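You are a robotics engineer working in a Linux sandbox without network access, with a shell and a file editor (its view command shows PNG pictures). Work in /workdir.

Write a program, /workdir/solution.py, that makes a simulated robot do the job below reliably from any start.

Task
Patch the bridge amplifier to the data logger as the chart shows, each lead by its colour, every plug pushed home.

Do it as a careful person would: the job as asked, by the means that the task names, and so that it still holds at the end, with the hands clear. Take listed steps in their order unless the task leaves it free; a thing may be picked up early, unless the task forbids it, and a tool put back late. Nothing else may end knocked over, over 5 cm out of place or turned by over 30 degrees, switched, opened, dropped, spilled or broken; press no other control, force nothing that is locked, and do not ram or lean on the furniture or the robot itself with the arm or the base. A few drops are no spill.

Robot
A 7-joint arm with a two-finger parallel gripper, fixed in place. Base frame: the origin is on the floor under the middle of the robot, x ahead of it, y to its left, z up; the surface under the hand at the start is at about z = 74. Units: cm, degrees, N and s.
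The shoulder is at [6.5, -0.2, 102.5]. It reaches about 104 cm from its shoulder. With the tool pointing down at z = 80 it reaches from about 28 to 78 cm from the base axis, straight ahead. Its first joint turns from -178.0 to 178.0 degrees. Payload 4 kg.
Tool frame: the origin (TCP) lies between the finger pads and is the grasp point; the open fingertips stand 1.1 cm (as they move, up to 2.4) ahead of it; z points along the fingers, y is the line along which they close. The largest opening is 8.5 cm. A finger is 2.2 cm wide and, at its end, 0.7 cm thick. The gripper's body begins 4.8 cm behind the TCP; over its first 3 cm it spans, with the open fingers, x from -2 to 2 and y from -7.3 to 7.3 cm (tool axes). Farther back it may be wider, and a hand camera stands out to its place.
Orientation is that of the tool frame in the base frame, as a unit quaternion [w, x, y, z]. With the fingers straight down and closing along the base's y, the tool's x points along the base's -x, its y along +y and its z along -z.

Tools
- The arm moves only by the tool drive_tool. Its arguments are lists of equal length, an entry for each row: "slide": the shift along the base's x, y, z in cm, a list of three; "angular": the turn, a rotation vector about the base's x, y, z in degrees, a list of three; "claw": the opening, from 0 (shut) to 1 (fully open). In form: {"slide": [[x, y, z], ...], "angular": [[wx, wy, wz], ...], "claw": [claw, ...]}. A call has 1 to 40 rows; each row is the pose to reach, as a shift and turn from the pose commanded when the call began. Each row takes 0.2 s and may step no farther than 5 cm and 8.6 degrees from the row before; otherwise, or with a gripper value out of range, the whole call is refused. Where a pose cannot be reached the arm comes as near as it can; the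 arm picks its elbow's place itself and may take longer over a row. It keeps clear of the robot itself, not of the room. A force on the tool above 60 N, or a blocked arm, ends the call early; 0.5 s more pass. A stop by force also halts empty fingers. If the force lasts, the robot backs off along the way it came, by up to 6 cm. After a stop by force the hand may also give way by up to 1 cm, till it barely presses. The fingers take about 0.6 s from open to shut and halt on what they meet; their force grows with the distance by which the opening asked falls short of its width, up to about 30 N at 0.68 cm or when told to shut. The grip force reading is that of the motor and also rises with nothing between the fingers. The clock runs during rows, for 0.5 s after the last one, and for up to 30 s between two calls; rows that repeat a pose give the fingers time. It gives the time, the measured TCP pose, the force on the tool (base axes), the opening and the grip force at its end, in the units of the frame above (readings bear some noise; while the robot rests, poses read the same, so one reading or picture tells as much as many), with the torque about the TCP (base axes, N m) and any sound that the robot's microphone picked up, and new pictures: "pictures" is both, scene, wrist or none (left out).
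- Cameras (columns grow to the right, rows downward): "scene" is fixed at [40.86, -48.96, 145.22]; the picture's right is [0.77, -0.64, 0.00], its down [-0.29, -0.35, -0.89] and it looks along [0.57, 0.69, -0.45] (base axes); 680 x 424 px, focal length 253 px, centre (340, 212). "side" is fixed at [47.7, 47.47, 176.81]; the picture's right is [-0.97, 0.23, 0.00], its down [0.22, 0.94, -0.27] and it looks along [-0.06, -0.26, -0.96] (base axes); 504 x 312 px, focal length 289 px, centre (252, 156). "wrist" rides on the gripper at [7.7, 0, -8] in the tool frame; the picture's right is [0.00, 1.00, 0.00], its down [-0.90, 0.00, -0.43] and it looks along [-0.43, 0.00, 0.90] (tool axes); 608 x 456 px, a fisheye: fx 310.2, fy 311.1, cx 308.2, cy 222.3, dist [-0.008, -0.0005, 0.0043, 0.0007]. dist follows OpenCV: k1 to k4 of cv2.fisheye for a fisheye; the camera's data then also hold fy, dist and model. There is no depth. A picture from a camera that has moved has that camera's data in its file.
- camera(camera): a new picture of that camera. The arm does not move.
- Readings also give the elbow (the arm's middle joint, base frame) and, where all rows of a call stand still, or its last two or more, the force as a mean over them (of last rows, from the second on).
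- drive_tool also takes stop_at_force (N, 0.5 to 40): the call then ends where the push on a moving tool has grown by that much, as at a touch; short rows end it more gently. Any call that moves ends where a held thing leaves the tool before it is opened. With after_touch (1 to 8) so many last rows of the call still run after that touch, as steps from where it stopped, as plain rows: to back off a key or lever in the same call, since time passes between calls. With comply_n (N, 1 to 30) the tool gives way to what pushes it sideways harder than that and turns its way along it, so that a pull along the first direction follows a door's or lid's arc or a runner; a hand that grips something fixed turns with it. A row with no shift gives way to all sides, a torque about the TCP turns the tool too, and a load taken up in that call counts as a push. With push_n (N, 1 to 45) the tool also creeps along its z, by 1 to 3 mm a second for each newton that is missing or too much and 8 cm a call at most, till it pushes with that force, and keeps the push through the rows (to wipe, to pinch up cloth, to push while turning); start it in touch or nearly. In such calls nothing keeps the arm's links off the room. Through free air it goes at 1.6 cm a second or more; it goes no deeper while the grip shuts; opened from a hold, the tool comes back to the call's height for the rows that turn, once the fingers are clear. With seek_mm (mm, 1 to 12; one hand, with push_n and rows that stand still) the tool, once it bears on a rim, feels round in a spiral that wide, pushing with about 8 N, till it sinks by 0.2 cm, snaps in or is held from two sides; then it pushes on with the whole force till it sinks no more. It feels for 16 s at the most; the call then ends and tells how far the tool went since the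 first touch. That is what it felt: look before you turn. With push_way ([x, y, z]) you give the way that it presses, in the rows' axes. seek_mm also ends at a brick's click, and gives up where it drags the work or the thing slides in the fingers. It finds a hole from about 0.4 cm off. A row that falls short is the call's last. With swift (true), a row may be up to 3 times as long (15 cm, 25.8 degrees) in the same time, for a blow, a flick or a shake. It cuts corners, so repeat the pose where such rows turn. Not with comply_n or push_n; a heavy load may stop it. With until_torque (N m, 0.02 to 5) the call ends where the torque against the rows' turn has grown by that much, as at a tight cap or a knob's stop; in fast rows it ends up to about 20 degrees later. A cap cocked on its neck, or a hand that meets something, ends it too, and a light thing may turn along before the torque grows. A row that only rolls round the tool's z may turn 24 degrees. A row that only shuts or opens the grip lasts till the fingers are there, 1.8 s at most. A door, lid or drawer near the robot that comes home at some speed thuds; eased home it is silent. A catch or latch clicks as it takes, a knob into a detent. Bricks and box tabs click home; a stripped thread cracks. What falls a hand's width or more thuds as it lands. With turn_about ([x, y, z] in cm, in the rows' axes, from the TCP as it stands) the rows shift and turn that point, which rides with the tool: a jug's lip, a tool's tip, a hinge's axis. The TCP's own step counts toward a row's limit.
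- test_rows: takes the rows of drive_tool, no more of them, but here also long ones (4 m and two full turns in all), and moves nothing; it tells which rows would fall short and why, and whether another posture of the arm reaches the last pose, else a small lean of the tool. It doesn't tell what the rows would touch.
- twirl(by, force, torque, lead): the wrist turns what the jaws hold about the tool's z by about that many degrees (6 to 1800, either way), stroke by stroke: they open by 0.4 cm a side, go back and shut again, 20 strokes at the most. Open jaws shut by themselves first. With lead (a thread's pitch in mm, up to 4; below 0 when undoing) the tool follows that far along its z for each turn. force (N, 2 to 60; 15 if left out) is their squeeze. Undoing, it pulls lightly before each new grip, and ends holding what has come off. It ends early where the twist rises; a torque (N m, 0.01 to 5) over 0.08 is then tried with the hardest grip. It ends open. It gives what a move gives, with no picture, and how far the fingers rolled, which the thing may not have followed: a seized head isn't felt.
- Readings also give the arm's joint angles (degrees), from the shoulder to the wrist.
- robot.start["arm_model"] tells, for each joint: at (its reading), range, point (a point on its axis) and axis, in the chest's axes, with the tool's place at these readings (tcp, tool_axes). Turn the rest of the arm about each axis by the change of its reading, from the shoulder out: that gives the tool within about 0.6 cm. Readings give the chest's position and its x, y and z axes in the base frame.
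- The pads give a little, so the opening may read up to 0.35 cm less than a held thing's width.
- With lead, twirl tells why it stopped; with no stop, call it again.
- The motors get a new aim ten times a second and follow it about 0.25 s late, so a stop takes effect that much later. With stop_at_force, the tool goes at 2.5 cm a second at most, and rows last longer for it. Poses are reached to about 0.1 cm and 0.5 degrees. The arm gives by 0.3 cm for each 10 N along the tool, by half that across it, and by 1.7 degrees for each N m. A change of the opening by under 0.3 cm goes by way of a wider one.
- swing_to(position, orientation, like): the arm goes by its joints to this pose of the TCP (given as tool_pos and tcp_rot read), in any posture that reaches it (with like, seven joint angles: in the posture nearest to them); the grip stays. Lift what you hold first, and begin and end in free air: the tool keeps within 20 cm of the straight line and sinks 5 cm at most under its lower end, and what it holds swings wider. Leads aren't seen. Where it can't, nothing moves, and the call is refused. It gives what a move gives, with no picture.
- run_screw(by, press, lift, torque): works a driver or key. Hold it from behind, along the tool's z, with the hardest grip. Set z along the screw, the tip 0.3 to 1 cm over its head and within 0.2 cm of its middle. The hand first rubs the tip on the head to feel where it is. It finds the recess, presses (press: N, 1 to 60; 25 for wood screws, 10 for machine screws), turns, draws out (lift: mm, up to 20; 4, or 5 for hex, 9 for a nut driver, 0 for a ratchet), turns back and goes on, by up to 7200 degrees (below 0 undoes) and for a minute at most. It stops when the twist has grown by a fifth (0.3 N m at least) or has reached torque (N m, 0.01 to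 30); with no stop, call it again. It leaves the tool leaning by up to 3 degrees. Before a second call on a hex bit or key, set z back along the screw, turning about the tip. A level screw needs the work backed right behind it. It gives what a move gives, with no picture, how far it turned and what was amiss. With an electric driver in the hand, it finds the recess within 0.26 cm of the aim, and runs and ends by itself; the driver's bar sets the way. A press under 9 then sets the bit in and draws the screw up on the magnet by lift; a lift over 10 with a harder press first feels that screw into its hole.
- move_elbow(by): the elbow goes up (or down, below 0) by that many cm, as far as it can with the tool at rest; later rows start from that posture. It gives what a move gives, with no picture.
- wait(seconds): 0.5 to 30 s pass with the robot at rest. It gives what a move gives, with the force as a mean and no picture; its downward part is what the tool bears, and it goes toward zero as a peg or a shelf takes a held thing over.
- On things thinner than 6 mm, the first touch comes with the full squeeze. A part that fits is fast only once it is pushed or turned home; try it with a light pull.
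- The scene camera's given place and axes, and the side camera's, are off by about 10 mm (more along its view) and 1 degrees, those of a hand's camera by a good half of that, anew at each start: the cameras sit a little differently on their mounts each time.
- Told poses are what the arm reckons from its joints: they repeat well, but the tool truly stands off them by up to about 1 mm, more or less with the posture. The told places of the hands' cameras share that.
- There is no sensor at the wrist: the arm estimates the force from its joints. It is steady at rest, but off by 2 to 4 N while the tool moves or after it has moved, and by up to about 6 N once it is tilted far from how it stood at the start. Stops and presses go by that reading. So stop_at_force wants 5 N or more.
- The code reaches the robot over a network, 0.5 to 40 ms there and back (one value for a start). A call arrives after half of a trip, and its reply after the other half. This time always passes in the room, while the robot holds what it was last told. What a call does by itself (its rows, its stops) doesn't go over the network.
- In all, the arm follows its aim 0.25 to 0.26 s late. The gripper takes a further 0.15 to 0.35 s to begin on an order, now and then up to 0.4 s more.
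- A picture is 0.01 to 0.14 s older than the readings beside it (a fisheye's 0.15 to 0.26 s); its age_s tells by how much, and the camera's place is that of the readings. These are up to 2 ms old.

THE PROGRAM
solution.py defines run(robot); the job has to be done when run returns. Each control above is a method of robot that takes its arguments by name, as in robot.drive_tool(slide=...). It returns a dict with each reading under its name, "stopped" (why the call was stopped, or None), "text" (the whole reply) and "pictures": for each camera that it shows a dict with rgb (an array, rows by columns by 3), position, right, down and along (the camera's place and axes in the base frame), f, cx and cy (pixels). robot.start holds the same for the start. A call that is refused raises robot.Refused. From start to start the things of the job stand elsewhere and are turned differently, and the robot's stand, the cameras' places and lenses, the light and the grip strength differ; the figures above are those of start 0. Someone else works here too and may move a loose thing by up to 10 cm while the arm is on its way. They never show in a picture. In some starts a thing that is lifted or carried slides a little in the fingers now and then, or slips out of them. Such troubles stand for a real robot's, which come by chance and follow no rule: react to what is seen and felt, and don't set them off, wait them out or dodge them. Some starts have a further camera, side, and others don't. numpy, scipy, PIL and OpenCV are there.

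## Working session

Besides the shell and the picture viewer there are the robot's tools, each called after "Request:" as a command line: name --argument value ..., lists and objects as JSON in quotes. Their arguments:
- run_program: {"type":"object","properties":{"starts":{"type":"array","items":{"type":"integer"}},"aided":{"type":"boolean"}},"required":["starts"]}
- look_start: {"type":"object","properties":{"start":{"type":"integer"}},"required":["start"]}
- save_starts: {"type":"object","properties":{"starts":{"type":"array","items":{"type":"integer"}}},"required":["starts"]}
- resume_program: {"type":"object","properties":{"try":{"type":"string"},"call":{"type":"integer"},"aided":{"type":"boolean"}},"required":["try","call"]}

Start 0 reads:
time_s: 0.0
tool_pos: [25.49, 38.3, 108.59]
tcp_rot: [0.0, 0.0, 1.0, 0.0]
wrist_force: [0.0, 0.0, 0.0]
wrist_torque: [0.0, 0.0, 0.0]
grip_width: 8.53
finger_force: 0.0
joint angles: [62.8, 16.1, -0.1, 80.0, 0.0, 83.8, 117.1]
elbow: [11.8, 10.1, 142.91]
chest position: [-0.01, -0.01, 102.47]
chest axes: [[1.0, 0.0, 0.0], [0.0, 1.0, 0.0], [0.0, 0.0, 1.0]]
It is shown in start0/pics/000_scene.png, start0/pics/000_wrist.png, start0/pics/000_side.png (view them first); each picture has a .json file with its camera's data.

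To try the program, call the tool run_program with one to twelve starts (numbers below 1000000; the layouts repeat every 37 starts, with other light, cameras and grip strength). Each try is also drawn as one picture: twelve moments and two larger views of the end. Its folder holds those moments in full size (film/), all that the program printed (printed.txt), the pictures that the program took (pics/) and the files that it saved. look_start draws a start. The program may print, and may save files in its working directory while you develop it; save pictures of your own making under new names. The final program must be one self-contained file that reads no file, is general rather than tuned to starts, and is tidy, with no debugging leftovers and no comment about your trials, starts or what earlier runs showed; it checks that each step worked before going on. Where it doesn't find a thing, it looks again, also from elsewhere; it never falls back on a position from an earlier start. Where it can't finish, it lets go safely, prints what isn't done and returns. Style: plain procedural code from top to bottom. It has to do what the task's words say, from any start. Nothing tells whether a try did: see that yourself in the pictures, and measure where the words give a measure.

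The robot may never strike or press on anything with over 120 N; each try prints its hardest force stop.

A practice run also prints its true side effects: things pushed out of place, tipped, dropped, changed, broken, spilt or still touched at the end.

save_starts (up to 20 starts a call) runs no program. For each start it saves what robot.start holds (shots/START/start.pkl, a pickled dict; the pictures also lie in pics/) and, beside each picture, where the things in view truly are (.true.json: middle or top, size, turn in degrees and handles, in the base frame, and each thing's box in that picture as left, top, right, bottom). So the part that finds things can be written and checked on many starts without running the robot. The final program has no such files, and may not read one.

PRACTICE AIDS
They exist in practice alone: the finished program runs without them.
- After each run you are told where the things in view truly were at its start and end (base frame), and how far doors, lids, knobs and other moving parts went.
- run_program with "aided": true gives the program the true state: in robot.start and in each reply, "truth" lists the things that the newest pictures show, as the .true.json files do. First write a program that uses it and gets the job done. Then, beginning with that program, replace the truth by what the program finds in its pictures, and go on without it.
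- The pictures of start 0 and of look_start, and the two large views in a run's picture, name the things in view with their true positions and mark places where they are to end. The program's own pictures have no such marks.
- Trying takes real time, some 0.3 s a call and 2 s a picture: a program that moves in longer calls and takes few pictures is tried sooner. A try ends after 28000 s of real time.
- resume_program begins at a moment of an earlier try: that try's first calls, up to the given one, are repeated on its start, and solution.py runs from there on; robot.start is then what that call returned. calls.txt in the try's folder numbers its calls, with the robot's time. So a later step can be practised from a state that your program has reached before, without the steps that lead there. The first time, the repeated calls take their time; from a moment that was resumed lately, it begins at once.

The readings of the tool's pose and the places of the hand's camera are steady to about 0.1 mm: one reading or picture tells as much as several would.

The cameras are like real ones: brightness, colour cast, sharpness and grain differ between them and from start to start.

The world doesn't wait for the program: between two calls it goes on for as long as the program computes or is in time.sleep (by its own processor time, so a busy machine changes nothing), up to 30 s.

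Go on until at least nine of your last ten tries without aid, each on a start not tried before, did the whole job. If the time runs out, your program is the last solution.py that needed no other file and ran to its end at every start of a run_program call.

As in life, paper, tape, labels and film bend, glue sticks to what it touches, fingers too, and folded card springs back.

```bash
cd /workdir; ls -laR . | head -50; for f in start0/pics/*.json; do echo $f; cat $f; echo; done; nproc; free -g; python3 -c "import cv2, scipy, numpy; print(cv2.__version__, scipy.__version__, numpy.__version__)"
```

```text
.:
total 16
drwxr-xr-x  4 agent agent 4096 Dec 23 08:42 .
drwxr-xr-x 22 root  root  4096 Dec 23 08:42 ..
drwxr-xr-x  2 agent agent 4096 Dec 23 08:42 pics
drwxr-xr-x  3 agent agent 4096 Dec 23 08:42 start0

./pics:
total 8
drwxr-xr-x 2 agent agent 4096 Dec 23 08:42 .
drwxr-xr-x 4 agent agent 4096 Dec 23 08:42 ..

./start0:
total 12
drwxr-xr-x 3 agent agent 4096 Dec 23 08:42 .
drwxr-xr-x 4 agent agent 4096 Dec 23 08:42 ..
drwxr-xr-x 2 agent agent 4096 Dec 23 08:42 pics

./start0/pics:
total 1204
drwxr-xr-x 2 agent agent   4096 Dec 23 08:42 .
drwxr-xr-x 3 agent agent   4096 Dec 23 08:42 ..
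-rw-r--r-- 1 agent agent    196 Jan  1  1970 000_scene.json
-rw-r--r-- 1 agent agent 463061 Jan  1  1970 000_scene.png
-rw-r--r-- 1 agent agent    192 Jan  1  1970 000_side.json
-rw-r--r-- 1 agent agent 299205 Jan  1  1970 000_side.png
-rw-r--r-- 1 agent agent    268 Jan  1  1970 000_wrist.json
-rw-r--r-- 1 agent agent 438283 Jan  1  1970 000_wrist.png
start0/pics/000_scene.json
{"position": [40.86, -48.96, 145.22], "right": [0.7725, -0.635, 0.0], "down": [-0.2863, -0.3483, -0.8926], "along": [0.5668, 0.6895, -0.4508], "f": 253.0, "cx": 340.0, "cy": 212.0, "age_s": 0.021}
start0/pics/000_side.json
{"position": [47.7, 47.47, 176.81], "right": [-0.9727, 0.2321, 0.0], "down": [0.2237, 0.9377, -0.266], "along": [-0.0617, -0.2587, -0.964], "f": 288.9, "cx": 252.0, "cy": 156.0, "age_s": 0.03}
start0/pics/000_wrist.json
{"position": [17.88, 38.46, 116.57], "right": [0.0007, 1.0, -0.0], "down": [0.9024, -0.0005, 0.4308], "along": [0.4308, -0.0004, -0.9024], "f": 310.2, "cx": 308.2, "cy": 222.3, "fy": 311.1, "dist": [-0.008, -0.0005, 0.0043, 0.0007], "model": "fisheye", "age_s": 0.213}
2
               total        used        free      shared  buff/cache   available
Mem:               3           0           3           0           0           3
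Swap:              0           0           0
4.12.0 1.16.1 2.3.5
```

View /workdir/start0/pics/000_scene.png

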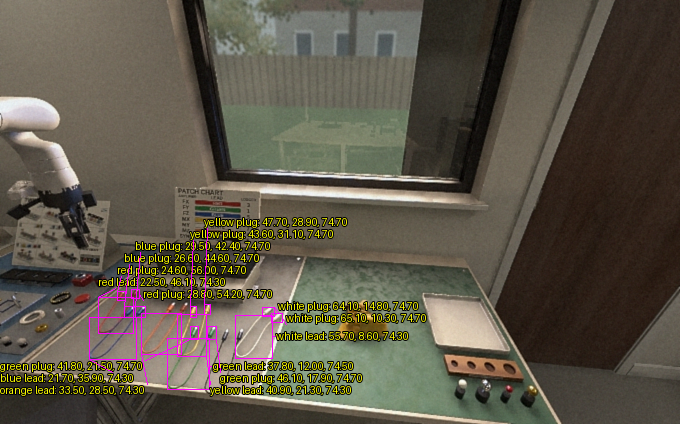

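View /workdir/start0/pics/000_wrist.png

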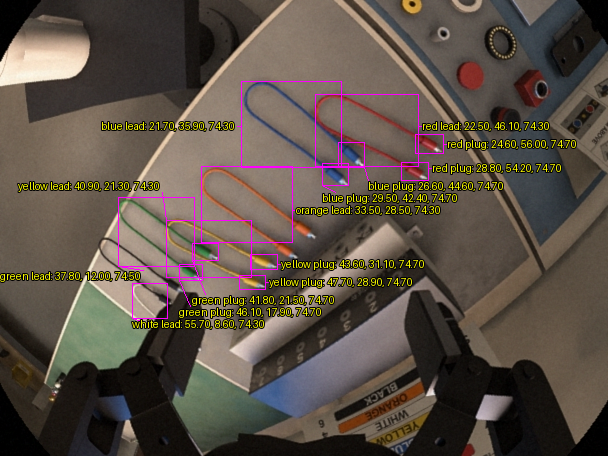

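View /workdir/start0/pics/000_side.png

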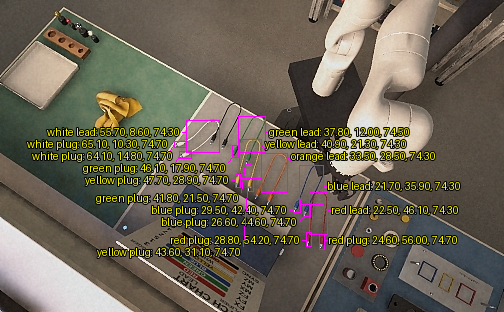

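Request:
save_starts --starts '[0,1,2,3,4,5,6,7,8,9,10,11,12,13,14,15,16,17,18,19]'

```text
shots/0: start.pkl, pics/000_scene.true.json, pics/000_wrist.true.json, pics/000_side.true.json
shots/1: start.pkl, pics/000_scene.true.json, pics/000_wrist.true.json, pics/000_side.true.json
shots/2: start.pkl, pics/000_scene.true.json, pics/000_wrist.true.json, pics/000_side.true.json
shots/3: start.pkl, pics/000_scene.true.json, pics/000_wrist.true.json, pics/000_side.true.json
shots/4: start.pkl, pics/000_scene.true.json, pics/000_wrist.true.json, pics/000_side.true.json
shots/5: start.pkl, pics/000_scene.true.json, pics/000_wrist.true.json, pics/000_side.true.json
shots/6: start.pkl, pics/000_scene.true.json, pics/000_wrist.true.json, pics/000_side.true.json
shots/7: start.pkl, pics/000_scene.true.json, pics/000_wrist.true.json, pics/000_side.true.json
shots/8: start.pkl, pics/000_scene.true.json, pics/000_wrist.true.json, pics/000_side.true.json
shots/9: start.pkl, pics/000_scene.true.json, pics/000_wrist.true.json, pics/000_side.true.json
shots/10: start.pkl, pics/000_scene.true.json, pics/000_wrist.true.json, pics/000_side.true.json
shots/11: start.pkl, pics/000_scene.true.json, pics/000_wrist.true.json, pics/000_side.true.json
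shots/12: start.pkl, pics/000_scene.true.json, pics/000_wrist.true.json, pics/000_side.true.json
shots/13: start.pkl, pics/000_scene.true.json, pics/000_wrist.true.json, pics/000_side.true.json
shots/14: start.pkl, pics/000_scene.true.json, pics/000_wrist.true.json, pics/000_side.true.json
shots/15: start.pkl, pics/000_scene.true.json, pics/000_wrist.true.json, pics/000_side.true.json
shots/16: start.pkl, pics/000_scene.true.json, pics/000_wrist.true.json, pics/000_side.true.json
shots/17: start.pkl, pics/000_scene.true.json, pics/000_wrist.true.json, pics/000_side.true.json
shots/18: start.pkl, pics/000_scene.true.json, pics/000_wrist.true.json, pics/000_side.true.json
shots/19: start.pkl, pics/000_scene.true.json, pics/000_wrist.true.json, pics/000_side.true.json
```

```bash
cd /workdir; ls -R shots/0; cat shots/0/pics/000_scene.true.json; echo; python3 -c "
import pickle
d=pickle.load(open('shots/0/start.pkl','rb'))
for k,v in d.items():
    if k=='pictures':
        for c,p in v.items():
            print(c,{a:(b if a!='rgb' else b.shape) for a,b in p.items()})
    else: print(k,repr(v))
"
```

```text
shots/0:
pics
start.pkl

shots/0/pics:
000_scene.json
000_scene.png
000_scene.true.json
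000_side.json
000_side.png
000_side.true.json
000_wrist.json
000_wrist.png
000_wrist.true.json
{"time_s": 0.0, "things": [{"name": "red lead", "centre": [22.5, 46.1, 74.3], "corners": [[18.5, 41.3, 74.2], [21.6, 39.9, 74.2], [27.8, 52.2, 74.7], [23.7, 54.0, 74.7]], "top_z": 74.7, "box": [98, 297, 133, 333]}, {"name": "red plug", "centre": [24.6, 56.0, 74.7], "size": [1.4, 1.4, 4.8], "yaw": 156.0, "tilt": 90, "foot_top_z": [74.0, 75.4], "box": [117, 291, 125, 300]}, {"name": "red plug", "centre": [28.8, 54.2, 74.7], "size": [1.4, 1.4, 4.8], "yaw": 154.0, "tilt": 90, "foot_top_z": [74.0, 75.4], "box": [131, 289, 139, 298]}, {"name": "green lead", "centre": [37.8, 12.0, 74.5], "corners": [[32.6, 8.4, 74.5], [35.2, 6.2, 74.2], [44.7, 16.3, 74.7], [40.6, 19.7, 74.7]], "top_z": 74.8, "box": [167, 338, 209, 389]}, {"name": "green plug", "centre": [41.8, 21.5, 74.7], "size": [1.4, 1.4, 4.8], "yaw": 146.0, "tilt": 90, "foot_top_z": [73.9, 75.5], "box": [190, 326, 198, 339]}, {"name": "green plug", "centre": [46.1, 17.9, 74.7], "size": [1.4, 1.4, 4.8], "yaw": 140.0, "tilt": 90, "foot_top_z": [73.9, 75.5], "box": [207, 326, 216, 339]}, {"name": "blue lead", "centre": [21.7, 35.9, 74.3], "corners": [[16.4, 32.2, 74.2], [19.2, 30.1, 74.2], [28.1, 40.7, 74.7], [25.1, 43.0, 74.7]], "top_z": 74.7, "box": [89, 317, 136, 359]}, {"name": "blue plug", "centre": [26.6, 44.6, 74.7], "size": [1.4, 1.4, 4.8], "yaw": 139.0, "tilt": 90, "foot_top_z": [74.0, 75.4], "box": [124, 306, 135, 317]}, {"name": "blue plug", "centre": [29.5, 42.4, 74.7], "size": [1.4, 1.4, 4.8], "yaw": 142.0, "tilt": 90, "foot_top_z": [74.0, 75.4], "box": [135, 306, 145, 317]}, {"name": "yellow lead", "centre": [40.9, 21.3, 74.3], "corners": [[36.5, 16.8, 74.2], [39.5, 15.1, 74.2], [46.7, 27.0, 74.7], [42.6, 29.2, 74.7]],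 "top_z": 74.7, "box": [177, 314, 206, 356]}, {"name": "yellow plug", "centre": [43.6, 31.1, 74.7], "size": [1.4, 1.4, 4.8], "yaw": 151.0, "tilt": 90, "foot_top_z": [74.0, 75.4], "box": [190, 306, 196, 317]}, {"name": "yellow plug", "centre": [47.7, 28.9, 74.7], "size": [1.4, 1.4, 4.8], "yaw": 152.0, "tilt": 90, "foot_top_z": [74.0, 75.4], "box": [204, 304, 210, 314]}, {"name": "white lead", "centre": [55.7, 8.6, 74.3], "corners": [[51.2, 3.9, 74.2], [63.0, 9.8, 74.7], [62.0, 14.3, 74.7], [49.8, 7.0, 74.2]], "top_z": 74.7, "box": [235, 315, 272, 358]}, {"name": "white plug", "centre": [64.1, 14.8, 74.7], "size": [1.4, 1.4, 4.8], "yaw": 103.0, "tilt": 90, "foot_top_z": [74.0, 75.4], "box": [262, 307, 274, 316]}, {"name": "white plug", "centre": [65.1, 10.3, 74.7], "size": [1.4, 1.4, 4.8], "yaw": 103.0, "tilt": 90, "foot_top_z": [74.0, 75.4], "box": [271, 313, 282, 322]}, {"name": "orange lead", "centre": [33.5, 28.5, 74.3], "corners": [[28.4, 24.9, 74.2], [31.1, 22.6, 74.2], [40.1, 33.1, 74.7], [36.5, 36.0, 74.7]], "top_z": 74.7, "box": [141, 313, 181, 354]}]}
stopped None
text 'time_s: 0.0\ntool_pos: [25.49, 38.3, 108.59]\ntcp_rot: [0.0, 0.0, 1.0, 0.0]\nwrist_force: [0.0, 0.0, 0.0]\nwrist_torque: [0.0, 0.0, 0.0]\ngrip_width: 8.53\nfinger_force: 0.0\njoint angles: [62.8, 16.1, -0.1, 80.0, 0.0, 83.8, 117.1]\nelbow: [11.8, 10.1, 142.91]\nchest position: [-0.01, -0.01, 102.47]\nchest axes: [[1.0, 0.0, 0.0], [0.0, 1.0, 0.0], [0.0, 0.0, 1.0]]'
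time_s 0.0
tool_pos [25.49, 38.3, 108.59]
tcp_rot [0.0, 0.0, 1.0, 0.0]
wrist_force [0.0, 0.0, 0.0]
wrist_torque [0.0, 0.0, 0.0]
grip_width 8.53
finger_force 0.0
joint angles [62.8, 16.1, -0.1, 80.0, 0.0, 83.8, 117.1]
elbow [11.8, 10.1, 142.91]
chest position [-0.01, -0.01, 102.47]
chest axes [[1.0, 0.0, 0.0], [0.0, 1.0, 0.0], [0.0, 0.0, 1.0]]
scene {'position': array([ 40.86, -48.96, 145.22]), 'right': array([ 0.7725, -0.635 ,  0.    ]), 'down': array([-0.2863, -0.3483, -0.8926]), 'along': array([ 0.5668,  0.6895, -0.4508]), 'f': 253.0, 'cx': 340.0, 'cy': 212.0, 'age_s': 0.021, 'rgb': (424, 680, 3)}
wrist {'position': array([ 17.88,  38.46, 116.57]), 'right': array([ 7.e-04,  1.e+00, -0.e+00]), 'down': array([ 9.024e-01, -5.000e-04,  4.308e-01]), 'along': array([ 4.308e-01, -4.000e-04, -9.024e-01]), 'f': 310.2, 'cx': 308.2, 'cy': 222.3, 'fy': 311.1, 'dist': array([-0.008 , -0.0005,  0.0043,  0.0007]), 'model': 'fisheye', 'age_s': 0.213, 'rgb': (456, 608, 3)}
side {'position': array([ 47.7 ,  47.47, 176.81]), 'right': array([-0.9727,  0.2321,  0.    ]), 'down': array([ 0.2237,  0.9377, -0.266 ]), 'along': array([-0.0617, -0.2587, -0.964 ]), 'f': 288.9, 'cx': 252.0, 'cy': 156.0, 'age_s': 0.03, 'rgb': (312, 504, 3)}
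arm_model {'at': [62.79, 16.13, -0.09, 80.02, 0.02, 83.83, 117.11], 'range': [[-175.0, 175.0], [-126.0, 126.0], [-175.0, 175.0], [2.0, 145.0], [-175.0, 175.0], [-117.0, 117.0], [-175.0, 175.0]], 'point': [[6.0, 0.0, -12.84], [6.48, -0.25, 0.0], [9.72, 4.66, 20.21], [11.82, 10.15, 40.42], [20.7, 28.88, 38.19], [25.49, 38.26, 37.06], [25.47, 38.28, 20.31]], 'axis': [[0.0, 0.0, 1.0], [-0.8894, 0.4572, 0.0], [-0.127, -0.247, -0.9606], [-0.89, 0.4559, 0.0004], [-0.4532, -0.8849, 0.107], [-0.89, 0.4559, 0.0001], [-0.0001, -0.0005, 1.0]], 'slides': [False, False, False, False, False, False, False], 'tcp': [25.47, 38.29, 6.11], 'tool_axes': [[-1.0, 0.0003, -0.0001], [0.0003, 1.0, 0.0005], [0.0001, 0.0005, -1.0]]}
```

Request:
save_starts --starts '[20,21,22,23,24,25,26,27,28,29,30,31,32,33,34,35,36]'

```text
shots/20: start.pkl, pics/000_scene.true.json, pics/000_wrist.true.json, pics/000_side.true.json
shots/21: start.pkl, pics/000_scene.true.json, pics/000_wrist.true.json, pics/000_side.true.json
shots/22: start.pkl, pics/000_scene.true.json, pics/000_wrist.true.json, pics/000_side.true.json
shots/23: start.pkl, pics/000_scene.true.json, pics/000_wrist.true.json, pics/000_side.true.json
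shots/24: start.pkl, pics/000_scene.true.json, pics/000_wrist.true.json, pics/000_side.true.json
shots/25: start.pkl, pics/000_scene.true.json, pics/000_wrist.true.json, pics/000_side.true.json
shots/26: start.pkl, pics/000_scene.true.json, pics/000_wrist.true.json, pics/000_side.true.json
shots/27: start.pkl, pics/000_scene.true.json, pics/000_wrist.true.json, pics/000_side.true.json
shots/28: start.pkl, pics/000_scene.true.json, pics/000_wrist.true.json, pics/000_side.true.json
shots/29: start.pkl, pics/000_scene.true.json, pics/000_wrist.true.json, pics/000_side.true.json
shots/30: start.pkl, pics/000_scene.true.json, pics/000_wrist.true.json, pics/000_side.true.json
shots/31: start.pkl, pics/000_scene.true.json, pics/000_wrist.true.json, pics/000_side.true.json
shots/32: start.pkl, pics/000_scene.true.json, pics/000_wrist.true.json, pics/000_side.true.json
shots/33: start.pkl, pics/000_scene.true.json, pics/000_wrist.true.json, pics/000_side.true.json
shots/34: start.pkl, pics/000_scene.true.json, pics/000_wrist.true.json, pics/000_side.true.json
shots/35: start.pkl, pics/000_scene.true.json, pics/000_wrist.true.json, pics/000_side.true.json
shots/36: start.pkl, pics/000_scene.true.json, pics/000_wrist.true.json, pics/000_side.true.json
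```

```bash
cd /workdir; mkdir -p v; cat > up.py <<'E'
import sys,cv2
# up.py in out scale [x0 y0 x1 y1]
a=cv2.imread(sys.argv[1]); s=float(sys.argv[3])
if len(sys.argv)>4:
    x0,y0,x1,y1=map(int,sys.argv[4:8]); a=a[y0:y1,x0:x1]
cv2.imwrite(sys.argv[2],cv2.resize(a,None,fx=s,fy=s,interpolation=cv2.INTER_CUBIC))
E
python3 up.py shots/0/pics/000_scene.png v/a.png 4 60 170 340 400; python3 up.py shots/0/pics/000_wrist.png v/b.png 2; python3 -c "
import json,glob
for c in ['wrist','side']:
    for t in json.load(open(f'shots/0/pics/000_{c}.true.json'))['things']: print(c,t)
names=set()
for f in glob.glob('shots/*/pics/*.true.json'):
    for t in json.load(open(f))['things']: names.add(t['name'])
print(sorted(names))
"
```

```text
wrist {'name': 'red lead', 'centre': [22.5, 46.1, 74.3], 'corners': [[18.5, 41.3, 74.2], [21.6, 39.9, 74.2], [27.8, 52.2, 74.7], [23.7, 54.0, 74.7]], 'top_z': 74.7, 'box': [315, 94, 418, 166]}
wrist {'name': 'red plug', 'centre': [24.6, 56.0, 74.7], 'size': [1.4, 1.4, 4.8], 'yaw': 156.0, 'tilt': 90, 'foot_top_z': [74.0, 75.4], 'box': [415, 134, 443, 153]}
wrist {'name': 'red plug', 'centre': [28.8, 54.2, 74.7], 'size': [1.4, 1.4, 4.8], 'yaw': 154.0, 'tilt': 90, 'foot_top_z': [74.0, 75.4], 'box': [401, 162, 428, 180]}
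wrist {'name': 'green lead', 'centre': [37.8, 12.0, 74.5], 'corners': [[32.6, 8.4, 74.5], [35.2, 6.2, 74.2], [44.7, 16.3, 74.7], [40.6, 19.7, 74.7]], 'top_z': 74.8, 'box': [118, 197, 194, 266]}
wrist {'name': 'green plug', 'centre': [41.8, 21.5, 74.7], 'size': [1.4, 1.4, 4.8], 'yaw': 146.0, 'tilt': 90, 'foot_top_z': [73.9, 75.5], 'box': [192, 243, 218, 260]}
wrist {'name': 'green plug', 'centre': [46.1, 17.9, 74.7], 'size': [1.4, 1.4, 4.8], 'yaw': 140.0, 'tilt': 90, 'foot_top_z': [73.9, 75.5], 'box': [179, 264, 202, 280]}
wrist {'name': 'blue lead', 'centre': [21.7, 35.9, 74.3], 'corners': [[16.4, 32.2, 74.2], [19.2, 30.1, 74.2], [28.1, 40.7, 74.7], [25.1, 43.0, 74.7]], 'top_z': 74.7, 'box': [241, 81, 341, 167]}
wrist {'name': 'blue plug', 'centre': [26.6, 44.6, 74.7], 'size': [1.4, 1.4, 4.8], 'yaw': 139.0, 'tilt': 90, 'foot_top_z': [74.0, 75.4], 'box': [338, 142, 364, 167]}
wrist {'name': 'blue plug', 'centre': [29.5, 42.4, 74.7], 'size': [1.4, 1.4, 4.8], 'yaw': 142.0, 'tilt': 90, 'foot_top_z': [74.0, 75.4], 'box': [322, 163, 348, 185]}
wrist {'name': 'yellow lead', 'centre': [40.9, 21.3, 74.3], 'corners': [[36.5, 16.8, 74.2], [39.5, 15.1, 74.2], [46.7, 27.0, 74.7], [42.6, 29.2, 74.7]], 'top_z': 74.7, 'box': [166, 220, 251, 277]}
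wrist {'name': 'yellow plug', 'centre': [43.6, 31.1, 74.7], 'size': [1.4, 1.4, 4.8], 'yaw': 151.0, 'tilt': 90, 'foot_top_z': [74.0, 75.4], 'box': [250, 254, 277, 269]}
wrist {'name': 'yellow plug', 'centre': [47.7, 28.9, 74.7], 'size': [1.4, 1.4, 4.8], 'yaw': 152.0, 'tilt': 90, 'foot_top_z': [74.0, 75.4], 'box': [239, 275, 265, 289]}
wrist {'name': 'white lead', 'centre': [55.7, 8.6, 74.3], 'corners': [[51.2, 3.9, 74.2], [63.0, 9.8, 74.7], [62.0, 14.3, 74.7], [49.8, 7.0, 74.2]], 'top_z': 74.7, 'box': [132, 283, 167, 318]}
wrist {'name': 'white plug', 'centre': [64.1, 14.8, 74.7], 'size': [1.4, 1.4, 4.8], 'yaw': 103.0, 'tilt': 90, 'foot_top_z': [74.0, 75.4]}
wrist {'name': 'white plug', 'centre': [65.1, 10.3, 74.7], 'size': [1.4, 1.4, 4.8], 'yaw': 103.0, 'tilt': 90, 'foot_top_z': [74.0, 75.4]}
wrist {'name': 'orange lead', 'centre': [33.5, 28.5, 74.3], 'corners': [[28.4, 24.9, 74.2], [31.1, 22.6, 74.2], [40.1, 33.1, 74.7], [36.5, 36.0, 74.7]], 'top_z': 74.7, 'box': [201, 166, 292, 242]}
side {'name': 'red lead', 'centre': [22.5, 46.1, 74.3], 'corners': [[18.5, 41.3, 74.2], [21.6, 39.9, 74.2], [27.8, 52.2, 74.7], [23.7, 54.0, 74.7]], 'top_z': 74.7, 'box': [309, 192, 327, 234]}
side {'name': 'red plug', 'centre': [24.6, 56.0, 74.7], 'size': [1.4, 1.4, 4.8], 'yaw': 156.0, 'tilt': 90, 'foot_top_z': [74.0, 75.4], 'box': [319, 234, 324, 249]}
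side {'name': 'red plug', 'centre': [28.8, 54.2, 74.7], 'size': [1.4, 1.4, 4.8], 'yaw': 154.0, 'tilt': 90, 'foot_top_z': [74.0, 75.4], 'box': [306, 232, 311, 246]}
side {'name': 'green lead', 'centre': [37.8, 12.0, 74.5], 'corners': [[32.6, 8.4, 74.5], [35.2, 6.2, 74.2], [44.7, 16.3, 74.7], [40.6, 19.7, 74.7]], 'top_z': 74.8, 'box': [238, 116, 265, 152]}
side {'name': 'green plug', 'centre': [41.8, 21.5, 74.7], 'size': [1.4, 1.4, 4.8], 'yaw': 146.0, 'tilt': 90, 'foot_top_z': [73.9, 75.5], 'box': [245, 152, 251, 164]}
side {'name': 'green plug', 'centre': [46.1, 17.9, 74.7], 'size': [1.4, 1.4, 4.8], 'yaw': 140.0, 'tilt': 90, 'foot_top_z': [73.9, 75.5], 'box': [232, 145, 238, 157]}
side {'name': 'blue lead', 'centre': [21.7, 35.9, 74.3], 'corners': [[16.4, 32.2, 74.2], [19.2, 30.1, 74.2], [28.1, 40.7, 74.7], [25.1, 43.0, 74.7]], 'top_z': 74.7, 'box': [299, 165, 323, 204]}
side {'name': 'blue plug', 'centre': [26.6, 44.6, 74.7], 'size': [1.4, 1.4, 4.8], 'yaw': 139.0, 'tilt': 90, 'foot_top_z': [74.0, 75.4], 'box': [303, 204, 310, 216]}
side {'name': 'blue plug', 'centre': [29.5, 42.4, 74.7], 'size': [1.4, 1.4, 4.8], 'yaw': 142.0, 'tilt': 90, 'foot_top_z': [74.0, 75.4], 'box': [293, 199, 300, 212]}
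side {'name': 'yellow lead', 'centre': [40.9, 21.3, 74.3], 'corners': [[36.5, 16.8, 74.2], [39.5, 15.1, 74.2], [46.7, 27.0, 74.7], [42.6, 29.2, 74.7]], 'top_z': 74.7, 'box': [239, 139, 261, 178]}
side {'name': 'yellow plug', 'centre': [43.6, 31.1, 74.7], 'size': [1.4, 1.4, 4.8], 'yaw': 151.0, 'tilt': 90, 'foot_top_z': [74.0, 75.4], 'box': [247, 178, 253, 191]}
side {'name': 'yellow plug', 'centre': [47.7, 28.9, 74.7], 'size': [1.4, 1.4, 4.8], 'yaw': 152.0, 'tilt': 90, 'foot_top_z': [74.0, 75.4], 'box': [235, 174, 240, 187]}
side {'name': 'white lead', 'centre': [55.7, 8.6, 74.3], 'corners': [[51.2, 3.9, 74.2], [63.0, 9.8, 74.7], [62.0, 14.3, 74.7], [49.8, 7.0, 74.2]], 'top_z': 74.7, 'box': [186, 120, 219, 152]}
side {'name': 'white plug', 'centre': [64.1, 14.8, 74.7], 'size': [1.4, 1.4, 4.8], 'yaw': 103.0, 'tilt': 90, 'foot_top_z': [74.0, 75.4], 'box': [179, 151, 191, 158]}
side {'name': 'white plug', 'centre': [65.1, 10.3, 74.7], 'size': [1.4, 1.4, 4.8], 'yaw': 103.0, 'tilt': 90, 'foot_top_z': [74.0, 75.4], 'box': [174, 141, 186, 147]}
side {'name': 'orange lead', 'centre': [33.5, 28.5, 74.3], 'corners': [[28.4, 24.9, 74.2], [31.1, 22.6, 74.2], [40.1, 33.1, 74.7], [36.5, 36.0, 74.7]], 'top_z': 74.7, 'box': [261, 153, 287, 192]}
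['blue lead', 'blue plug', 'green lead', 'green plug', 'orange lead', 'red lead', 'red plug', 'white lead', 'white plug', 'yellow lead', 'yellow plug']
```

View /workdir/v/a.png

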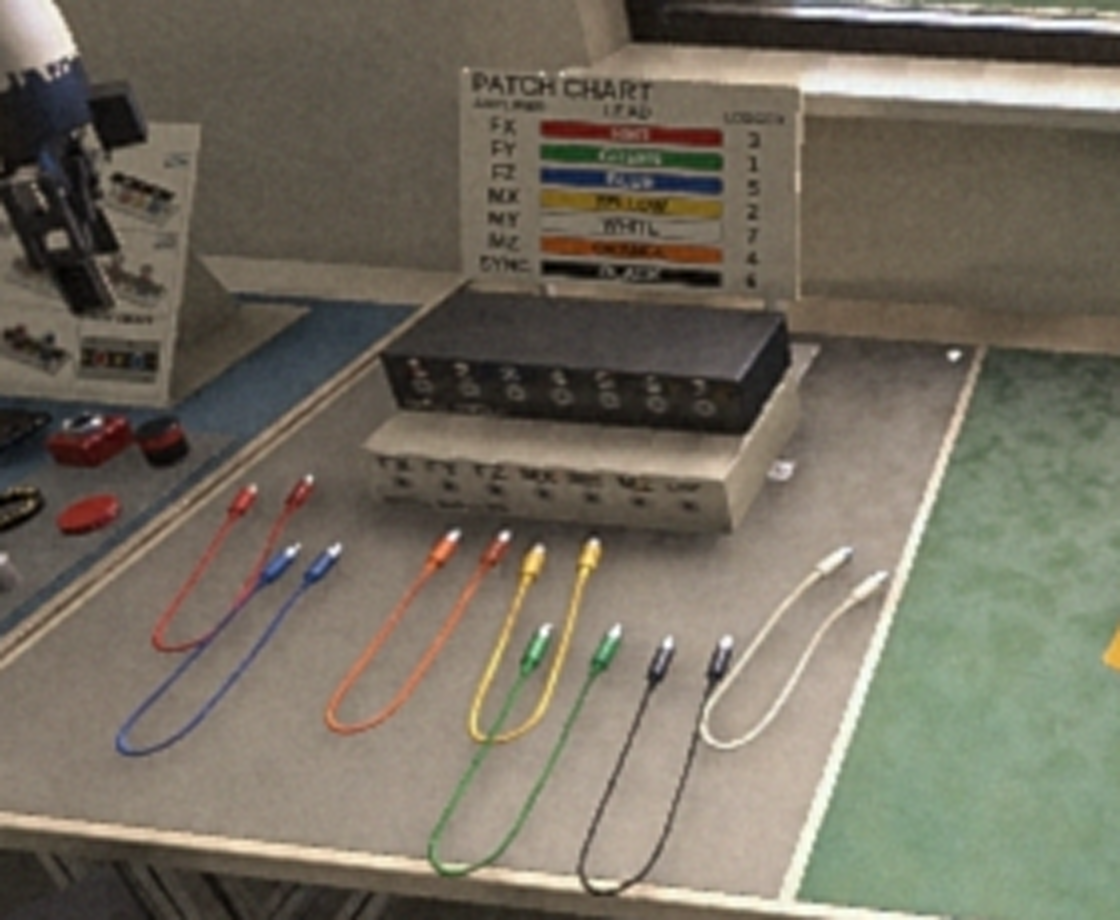

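View /workdir/v/b.png

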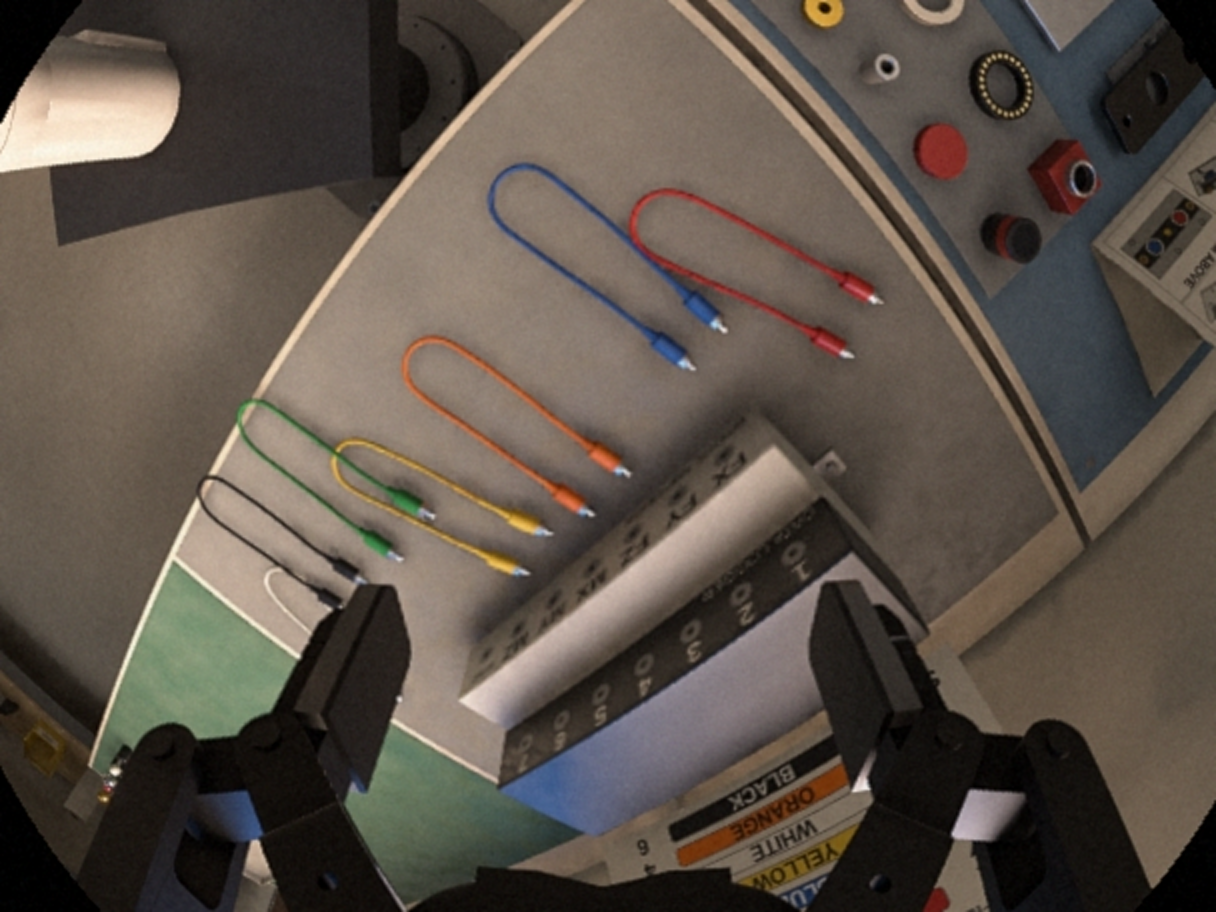

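```bash
cd /workdir; cat > mont.py <<'E'
import sys,cv2,numpy as np
# mont.py out cols scale files...
out=sys.argv[1]; cols=int(sys.argv[2]); s=float(sys.argv[3])
ims=[]
for f in sys.argv[4:]:
    a=cv2.imread(f); a=cv2.resize(a,None,fx=s,fy=s,interpolation=cv2.INTER_AREA if s<1 else cv2.INTER_CUBIC)
    cv2.putText(a,'/'.join(f.split('/')[-3:])[-40:],(4,14),0,0.45,(0,255,255),1); ims.append(a)
h=max(a.shape[0] for a in ims); w=max(a.shape[1] for a in ims)
rows=(len(ims)+cols-1)//cols
M=np.zeros((rows*h,cols*w,3),np.uint8)
for i,a in enumerate(ims): M[i//cols*h:i//cols*h+a.shape[0],i%cols*w:i%cols*w+a.shape[1]]=a
cv2.imwrite(out,M)
E
python3 mont.py v/a.png 3 1 shots/{1,2,3,4,5,6,7,8,9}/pics/000_wrist.png;python3 mont.py v/b.png 3 0.9 shots/{1,2,3,4,5,6,7,8,9}/pics/000_scene.png
python3 -c "
import pickle,json,numpy as np
for s in range(37):
    d=pickle.load(open(f'shots/{s}/start.pkl','rb'))
    T={}
    for c in d['pictures']:
        for t in json.load(open(f'shots/{s}/pics/000_{c}.true.json'))['things']: T[(t['name'],tuple(t['centre']))]=t
    P=np.array([t['centre'] for t in T.values() if 'plug' in t['name']])
    print(s,d['tool_pos'],d['tcp_rot'],list(d['pictures']),len(P),P.mean(0).round(1), d['pictures']['wrist']['f'],d['pictures']['wrist']['rgb'].shape,d['chest position'], d['joint angles'])
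"
```

```text
0 [25.49, 38.3, 108.59] [0.0, 0.0, 1.0, 0.0] ['scene', 'wrist', 'side'] 10 [41.8 32.2 74.7] 310.2 (456, 608, 3) [-0.01, -0.01, 102.47] [62.8, 16.1, -0.1, 80.0, 0.0, 83.8, 117.1]
1 [24.31, 39.0, 106.32] [-0.001, 0.0, 1.0, 0.0] ['scene', 'wrist', 'side'] 10 [43.6 44.  74.7] 310.2 (456, 608, 3) [0.02, 0.01, 102.46] [64.2, 16.8, -0.6, 83.3, 0.1, 80.0, 115.2]
2 [4.38, 37.41, 109.37] [0.0, 0.0, 1.0, 0.001] ['scene', 'wrist', 'side'] 10 [39.1 46.5 74.7] 310.2 (456, 608, 3) [-0.0, 0.0, 102.46] [90.5, 8.5, -2.1, 88.4, 0.3, 83.0, 87.4]
3 [32.68, 32.36, 108.58] [0.0, 0.0, 1.0, 0.0] ['scene', 'wrist', 'side'] 10 [39.9 49.3 74.7] 310.2 (456, 608, 3) [-0.0, 0.01, 102.48] [46.7, 14.9, -4.9, 81.8, 1.3, 83.3, 128.5]
4 [19.63, 32.09, 110.31] [0.0, 0.0, 1.0, 0.0] ['scene', 'wrist', 'side'] 10 [48.2 38.7 74.7] 310.2 (456, 608, 3) [-0.0, 0.02, 102.47] [66.5, 4.9, -0.4, 90.9, 0.0, 84.2, 113.2]
5 [44.43, -8.79, 111.48] [0.001, 0.0, 1.0, -0.001] ['scene', 'wrist', 'side'] 10 [45.1 33.2 74.7] 310.2 (456, 608, 3) [-0.01, -0.01, 102.48] [12.8, 11.4, 32.9, 82.5, -6.2, 87.8, -160.2]
6 [47.03, 15.31, 112.97] [-0.001, 0.001, 1.0, 0.0] ['scene', 'wrist', 'side'] 10 [35.8 43.8 74.7] 310.2 (456, 608, 3) [-0.0, 0.01, 102.48] [-5.9, 21.9, -41.9, 69.5, 14.4, 93.9, 147.0]
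7 [38.51, 28.47, 112.48] [0.0, 0.0, 1.0, 0.0] ['scene', 'wrist', 'side'] 10 [35.5 42.7 74.7] 310.2 (456, 608, 3) [-0.0, -0.0, 102.5] [41.0, 16.3, -0.1, 72.7, 0.0, 91.0, 139.0]
8 [21.59, 30.74, 111.55] [-0.001, 0.001, 1.0, 0.001] ['scene', 'wrist', 'side'] 10 [30.3 45.1 74.7] 310.2 (456, 608, 3) [-0.01, -0.01, 102.48] [62.2, 4.2, -0.7, 89.3, 0.0, 86.4, 117.0]
9 [8.59, 36.61, 113.18] [0.0, 0.0, 1.0, 0.0] ['scene', 'wrist', 'side'] 10 [40.2 34.7 74.7] 310.2 (456, 608, 3) [-0.0, 0.0, 102.48] [85.7, 7.2, 0.0, 83.0, 0.0, 89.8, 94.3]
10 [0.58, 37.65, 115.13] [0.0, -0.001, 1.0, 0.002] ['scene', 'wrist', 'side'] 10 [37.2 33.7 74.7] 310.2 (456, 608, 3) [0.0, -0.02, 102.48] [99.0, 9.0, 1.3, 77.3, -0.2, 93.6, 82.3]
11 [20.85, 31.36, 115.45] [0.0, 0.001, 1.0, 0.001] ['scene', 'wrist', 'side'] 10 [40.5 33.3 74.7] 310.2 (456, 608, 3) [-0.0, -0.01, 102.48] [63.9, 4.4, -0.5, 81.9, 0.0, 93.5, 115.4]
12 [21.88, 38.56, 108.24] [0.0, 0.0, 1.0, 0.0] ['scene', 'wrist', 'side'] 10 [40.2 39.4 74.7] 310.2 (456, 608, 3) [0.0, 0.0, 102.48] [66.6, 14.5, -1.1, 82.8, 0.3, 82.7, 112.3]
13 [12.23, 35.57, 112.3] [0.0, 0.002, 1.0, -0.001] ['scene', 'wrist', 'side'] 10 [40.1 38.8 74.7] 310.2 (456, 608, 3) [-0.01, -0.0, 102.47] [79.2, 6.5, -0.7, 85.4, 0.1, 88.2, 99.9]
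14 [8.86, 45.11, 105.75] [0.001, -0.002, 1.0, 0.001] ['scene', 'wrist', 'side'] 10 [40.4 36.8 74.7] 310.2 (456, 608, 3) [-0.01, 0.01, 102.49] [87.9, 19.7, 2.5, 80.2, -0.8, 80.1, 94.7]
15 [37.41, 4.39, 112.78] [0.0, 0.0, 1.0, 0.0] ['scene', 'wrist', 'side'] 10 [39.  38.2 74.7] 310.2 (456, 608, 3) [-0.01, -0.0, 102.48] [116.5, -30.9, 69.0, 92.7, 29.0, 98.2, 133.9]
16 [36.04, -10.78, 115.77] [0.0, 0.0, 1.0, 0.0] ['scene', 'wrist', 'side'] 10 [47.1  5.5 74.7] 310.2 (456, 608, 3) [-0.01, -0.0, 102.47] [-11.4, 0.5, 8.7, 85.5, -0.1, 94.0, -159.9]
17 [21.43, 40.22, 109.16] [0.0, 0.0, 1.0, 0.0] ['scene', 'wrist', 'side'] 10 [44.2 40.7 74.7] 310.2 (456, 608, 3) [0.0, -0.01, 102.5] [70.1, 16.2, 1.8, 78.9, -0.5, 84.9, 111.6]
18 [19.57, -32.09, 112.43] [0.0, -0.001, 1.0, 0.0] ['scene', 'wrist', 'side'] 10 [ 47.5 -33.5  74.7] 310.2 (456, 608, 3) [-0.0, -0.0, 102.47] [-65.5, 4.6, 2.0, 87.3, -0.2, 88.1, -112.4]
19 [34.41, 26.65, 112.49] [0.0, -0.001, 1.0, 0.0] ['scene', 'wrist', 'side'] 10 [42.4  0.2 74.7] 310.2 (456, 608, 3) [0.01, 0.01, 102.47] [37.0, 10.6, -7.4, 80.3, 1.4, 89.2, 135.7]
20 [37.98, 25.9, 113.4] [0.0, 0.0, 1.0, 0.0] ['scene', 'wrist', 'side'] 10 [46.6 40.1 74.7] 310.2 (456, 608, 3) [-0.01, -0.01, 102.47] [36.8, 13.5, -2.8, 74.8, 0.6, 91.7, 140.5]
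21 [28.61, 33.24, 109.74] [0.0, 0.0, 1.0, 0.0] ['scene', 'wrist', 'side'] 10 [47.3 31.4 74.7] 310.2 (456, 608, 3) [-0.01, 0.02, 102.49] [53.8, 12.3, -2.3, 83.1, 0.5, 84.6, 123.9]
22 [14.54, 34.7, 110.54] [0.0, 0.001, 1.0, 0.0] ['scene', 'wrist', 'side'] 10 [38.  40.2 74.7] 310.2 (456, 608, 3) [-0.02, -0.01, 102.48] [75.7, 6.0, -0.3, 89.1, 0.0, 84.8, 103.9]
23 [38.83, 25.47, 108.92] [0.0, 0.0, 1.0, 0.0] ['scene', 'wrist', 'side'] 10 [40.  27.1 74.7] 310.2 (456, 608, 3) [-0.0, 0.03, 102.49] [25.9, 15.0, -15.8, 81.6, 4.1, 83.9, 138.3]
24 [12.81, 35.46, 113.71] [0.0, 0.002, 1.0, 0.001] ['scene', 'wrist', 'side'] 10 [45.6 31.9 74.7] 310.2 (456, 608, 3) [-0.0, 0.0, 102.49] [78.2, 6.3, -0.8, 83.0, 0.0, 90.5, 100.8]
25 [43.43, 2.84, 109.1] [0.001, 0.001, 1.0, 0.0] ['scene', 'wrist', 'side'] 10 [43.5 35.7 74.7] 310.2 (456, 608, 3) [0.0, -0.02, 102.48] [-49.4, 30.8, -88.0, 87.1, 30.8, 91.4, 142.6]
26 [46.06, 26.86, 108.8] [0.0, 0.0, 1.0, 0.0] ['scene', 'wrist', 'side'] 10 [35.1 34.1 74.7] 310.2 (456, 608, 3) [-0.0, 0.01, 102.48] [24.6, 24.5, -15.2, 68.4, 6.2, 87.9, 141.3]
27 [43.25, -3.03, 109.31] [0.001, 0.0, 1.0, 0.0] ['scene', 'wrist', 'side'] 10 [44.6 35.9 74.7] 310.2 (456, 608, 3) [-0.01, -0.01, 102.46] [118.1, -39.9, 76.2, 90.2, 39.1, 98.6, 141.2]
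28 [23.56, 29.33, 115.42] [0.0, 0.001, 1.0, 0.0] ['scene', 'wrist', 'side'] 10 [41.5 33.2 74.7] 310.2 (456, 608, 3) [-0.01, -0.0, 102.49] [58.9, 3.8, 0.1, 82.7, 0.0, 93.4, 121.1]
29 [37.08, 6.46, 115.12] [0.0, 0.0, 1.0, 0.001] ['scene', 'wrist', 'side'] 10 [42.6 34.4 74.7] 310.2 (456, 608, 3) [-0.01, -0.02, 102.47] [115.3, -23.4, 72.9, 88.4, 22.5, 98.2, 139.6]
30 [16.15, 34.0, 111.43] [0.0, 0.0, 1.0, -0.001] ['scene', 'wrist', 'side'] 10 [37.1 35.7 74.7] 310.2 (456, 608, 3) [0.0, -0.01, 102.48] [73.1, 5.7, -0.1, 87.9, 0.0, 86.6, 106.8]
31 [36.24, -29.41, 105.73] [0.0, 0.0, 1.0, 0.0] ['scene', 'wrist', 'side'] 10 [41.9  6.2 74.7] 310.2 (456, 608, 3) [0.0, 0.01, 102.48] [-41.2, 15.6, 4.4, 86.0, -1.2, 78.4, -134.4]
32 [37.08, 6.42, 115.67] [0.0, 0.0, 1.0, 0.0] ['scene', 'wrist', 'side'] 10 [45.8 -0.  74.7] 310.2 (456, 608, 3) [-0.01, 0.01, 102.48] [114.6, -22.2, 73.6, 87.3, 21.6, 98.7, 141.1]
33 [39.42, 23.67, 115.44] [0.0, 0.0, 1.0, 0.0] ['scene', 'wrist', 'side'] 10 [47.6 33.8 74.7] 310.2 (456, 608, 3) [-0.01, -0.02, 102.47] [29.9, 13.5, -7.2, 71.2, 1.7, 95.4, 143.2]
34 [35.28, 30.33, 115.19] [0.0, 0.0, 1.0, 0.0] ['scene', 'wrist', 'side'] 10 [48.8 41.1 74.7] 310.2 (456, 608, 3) [-0.01, 0.0, 102.48] [45.8, 15.0, -0.1, 69.6, 0.0, 95.5, 134.1]
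35 [-0.12, 37.53, 113.43] [-0.001, 0.001, 1.0, 0.0] ['scene', 'wrist', 'side'] 10 [34.  45.9 74.7] 310.2 (456, 608, 3) [-0.0, 0.01, 102.49] [99.3, 9.0, 0.4, 80.4, -0.2, 90.6, 81.0]
36 [33.19, -33.13, 110.02] [0.0, 0.0, 1.0, 0.0] ['scene', 'wrist', 'side'] 10 [ 39.  -30.4  74.7] 310.2 (456, 608, 3) [0.0, -0.0, 102.49] [-35.5, 16.0, 21.3, 78.4, -5.8, 86.7, -123.5]
```

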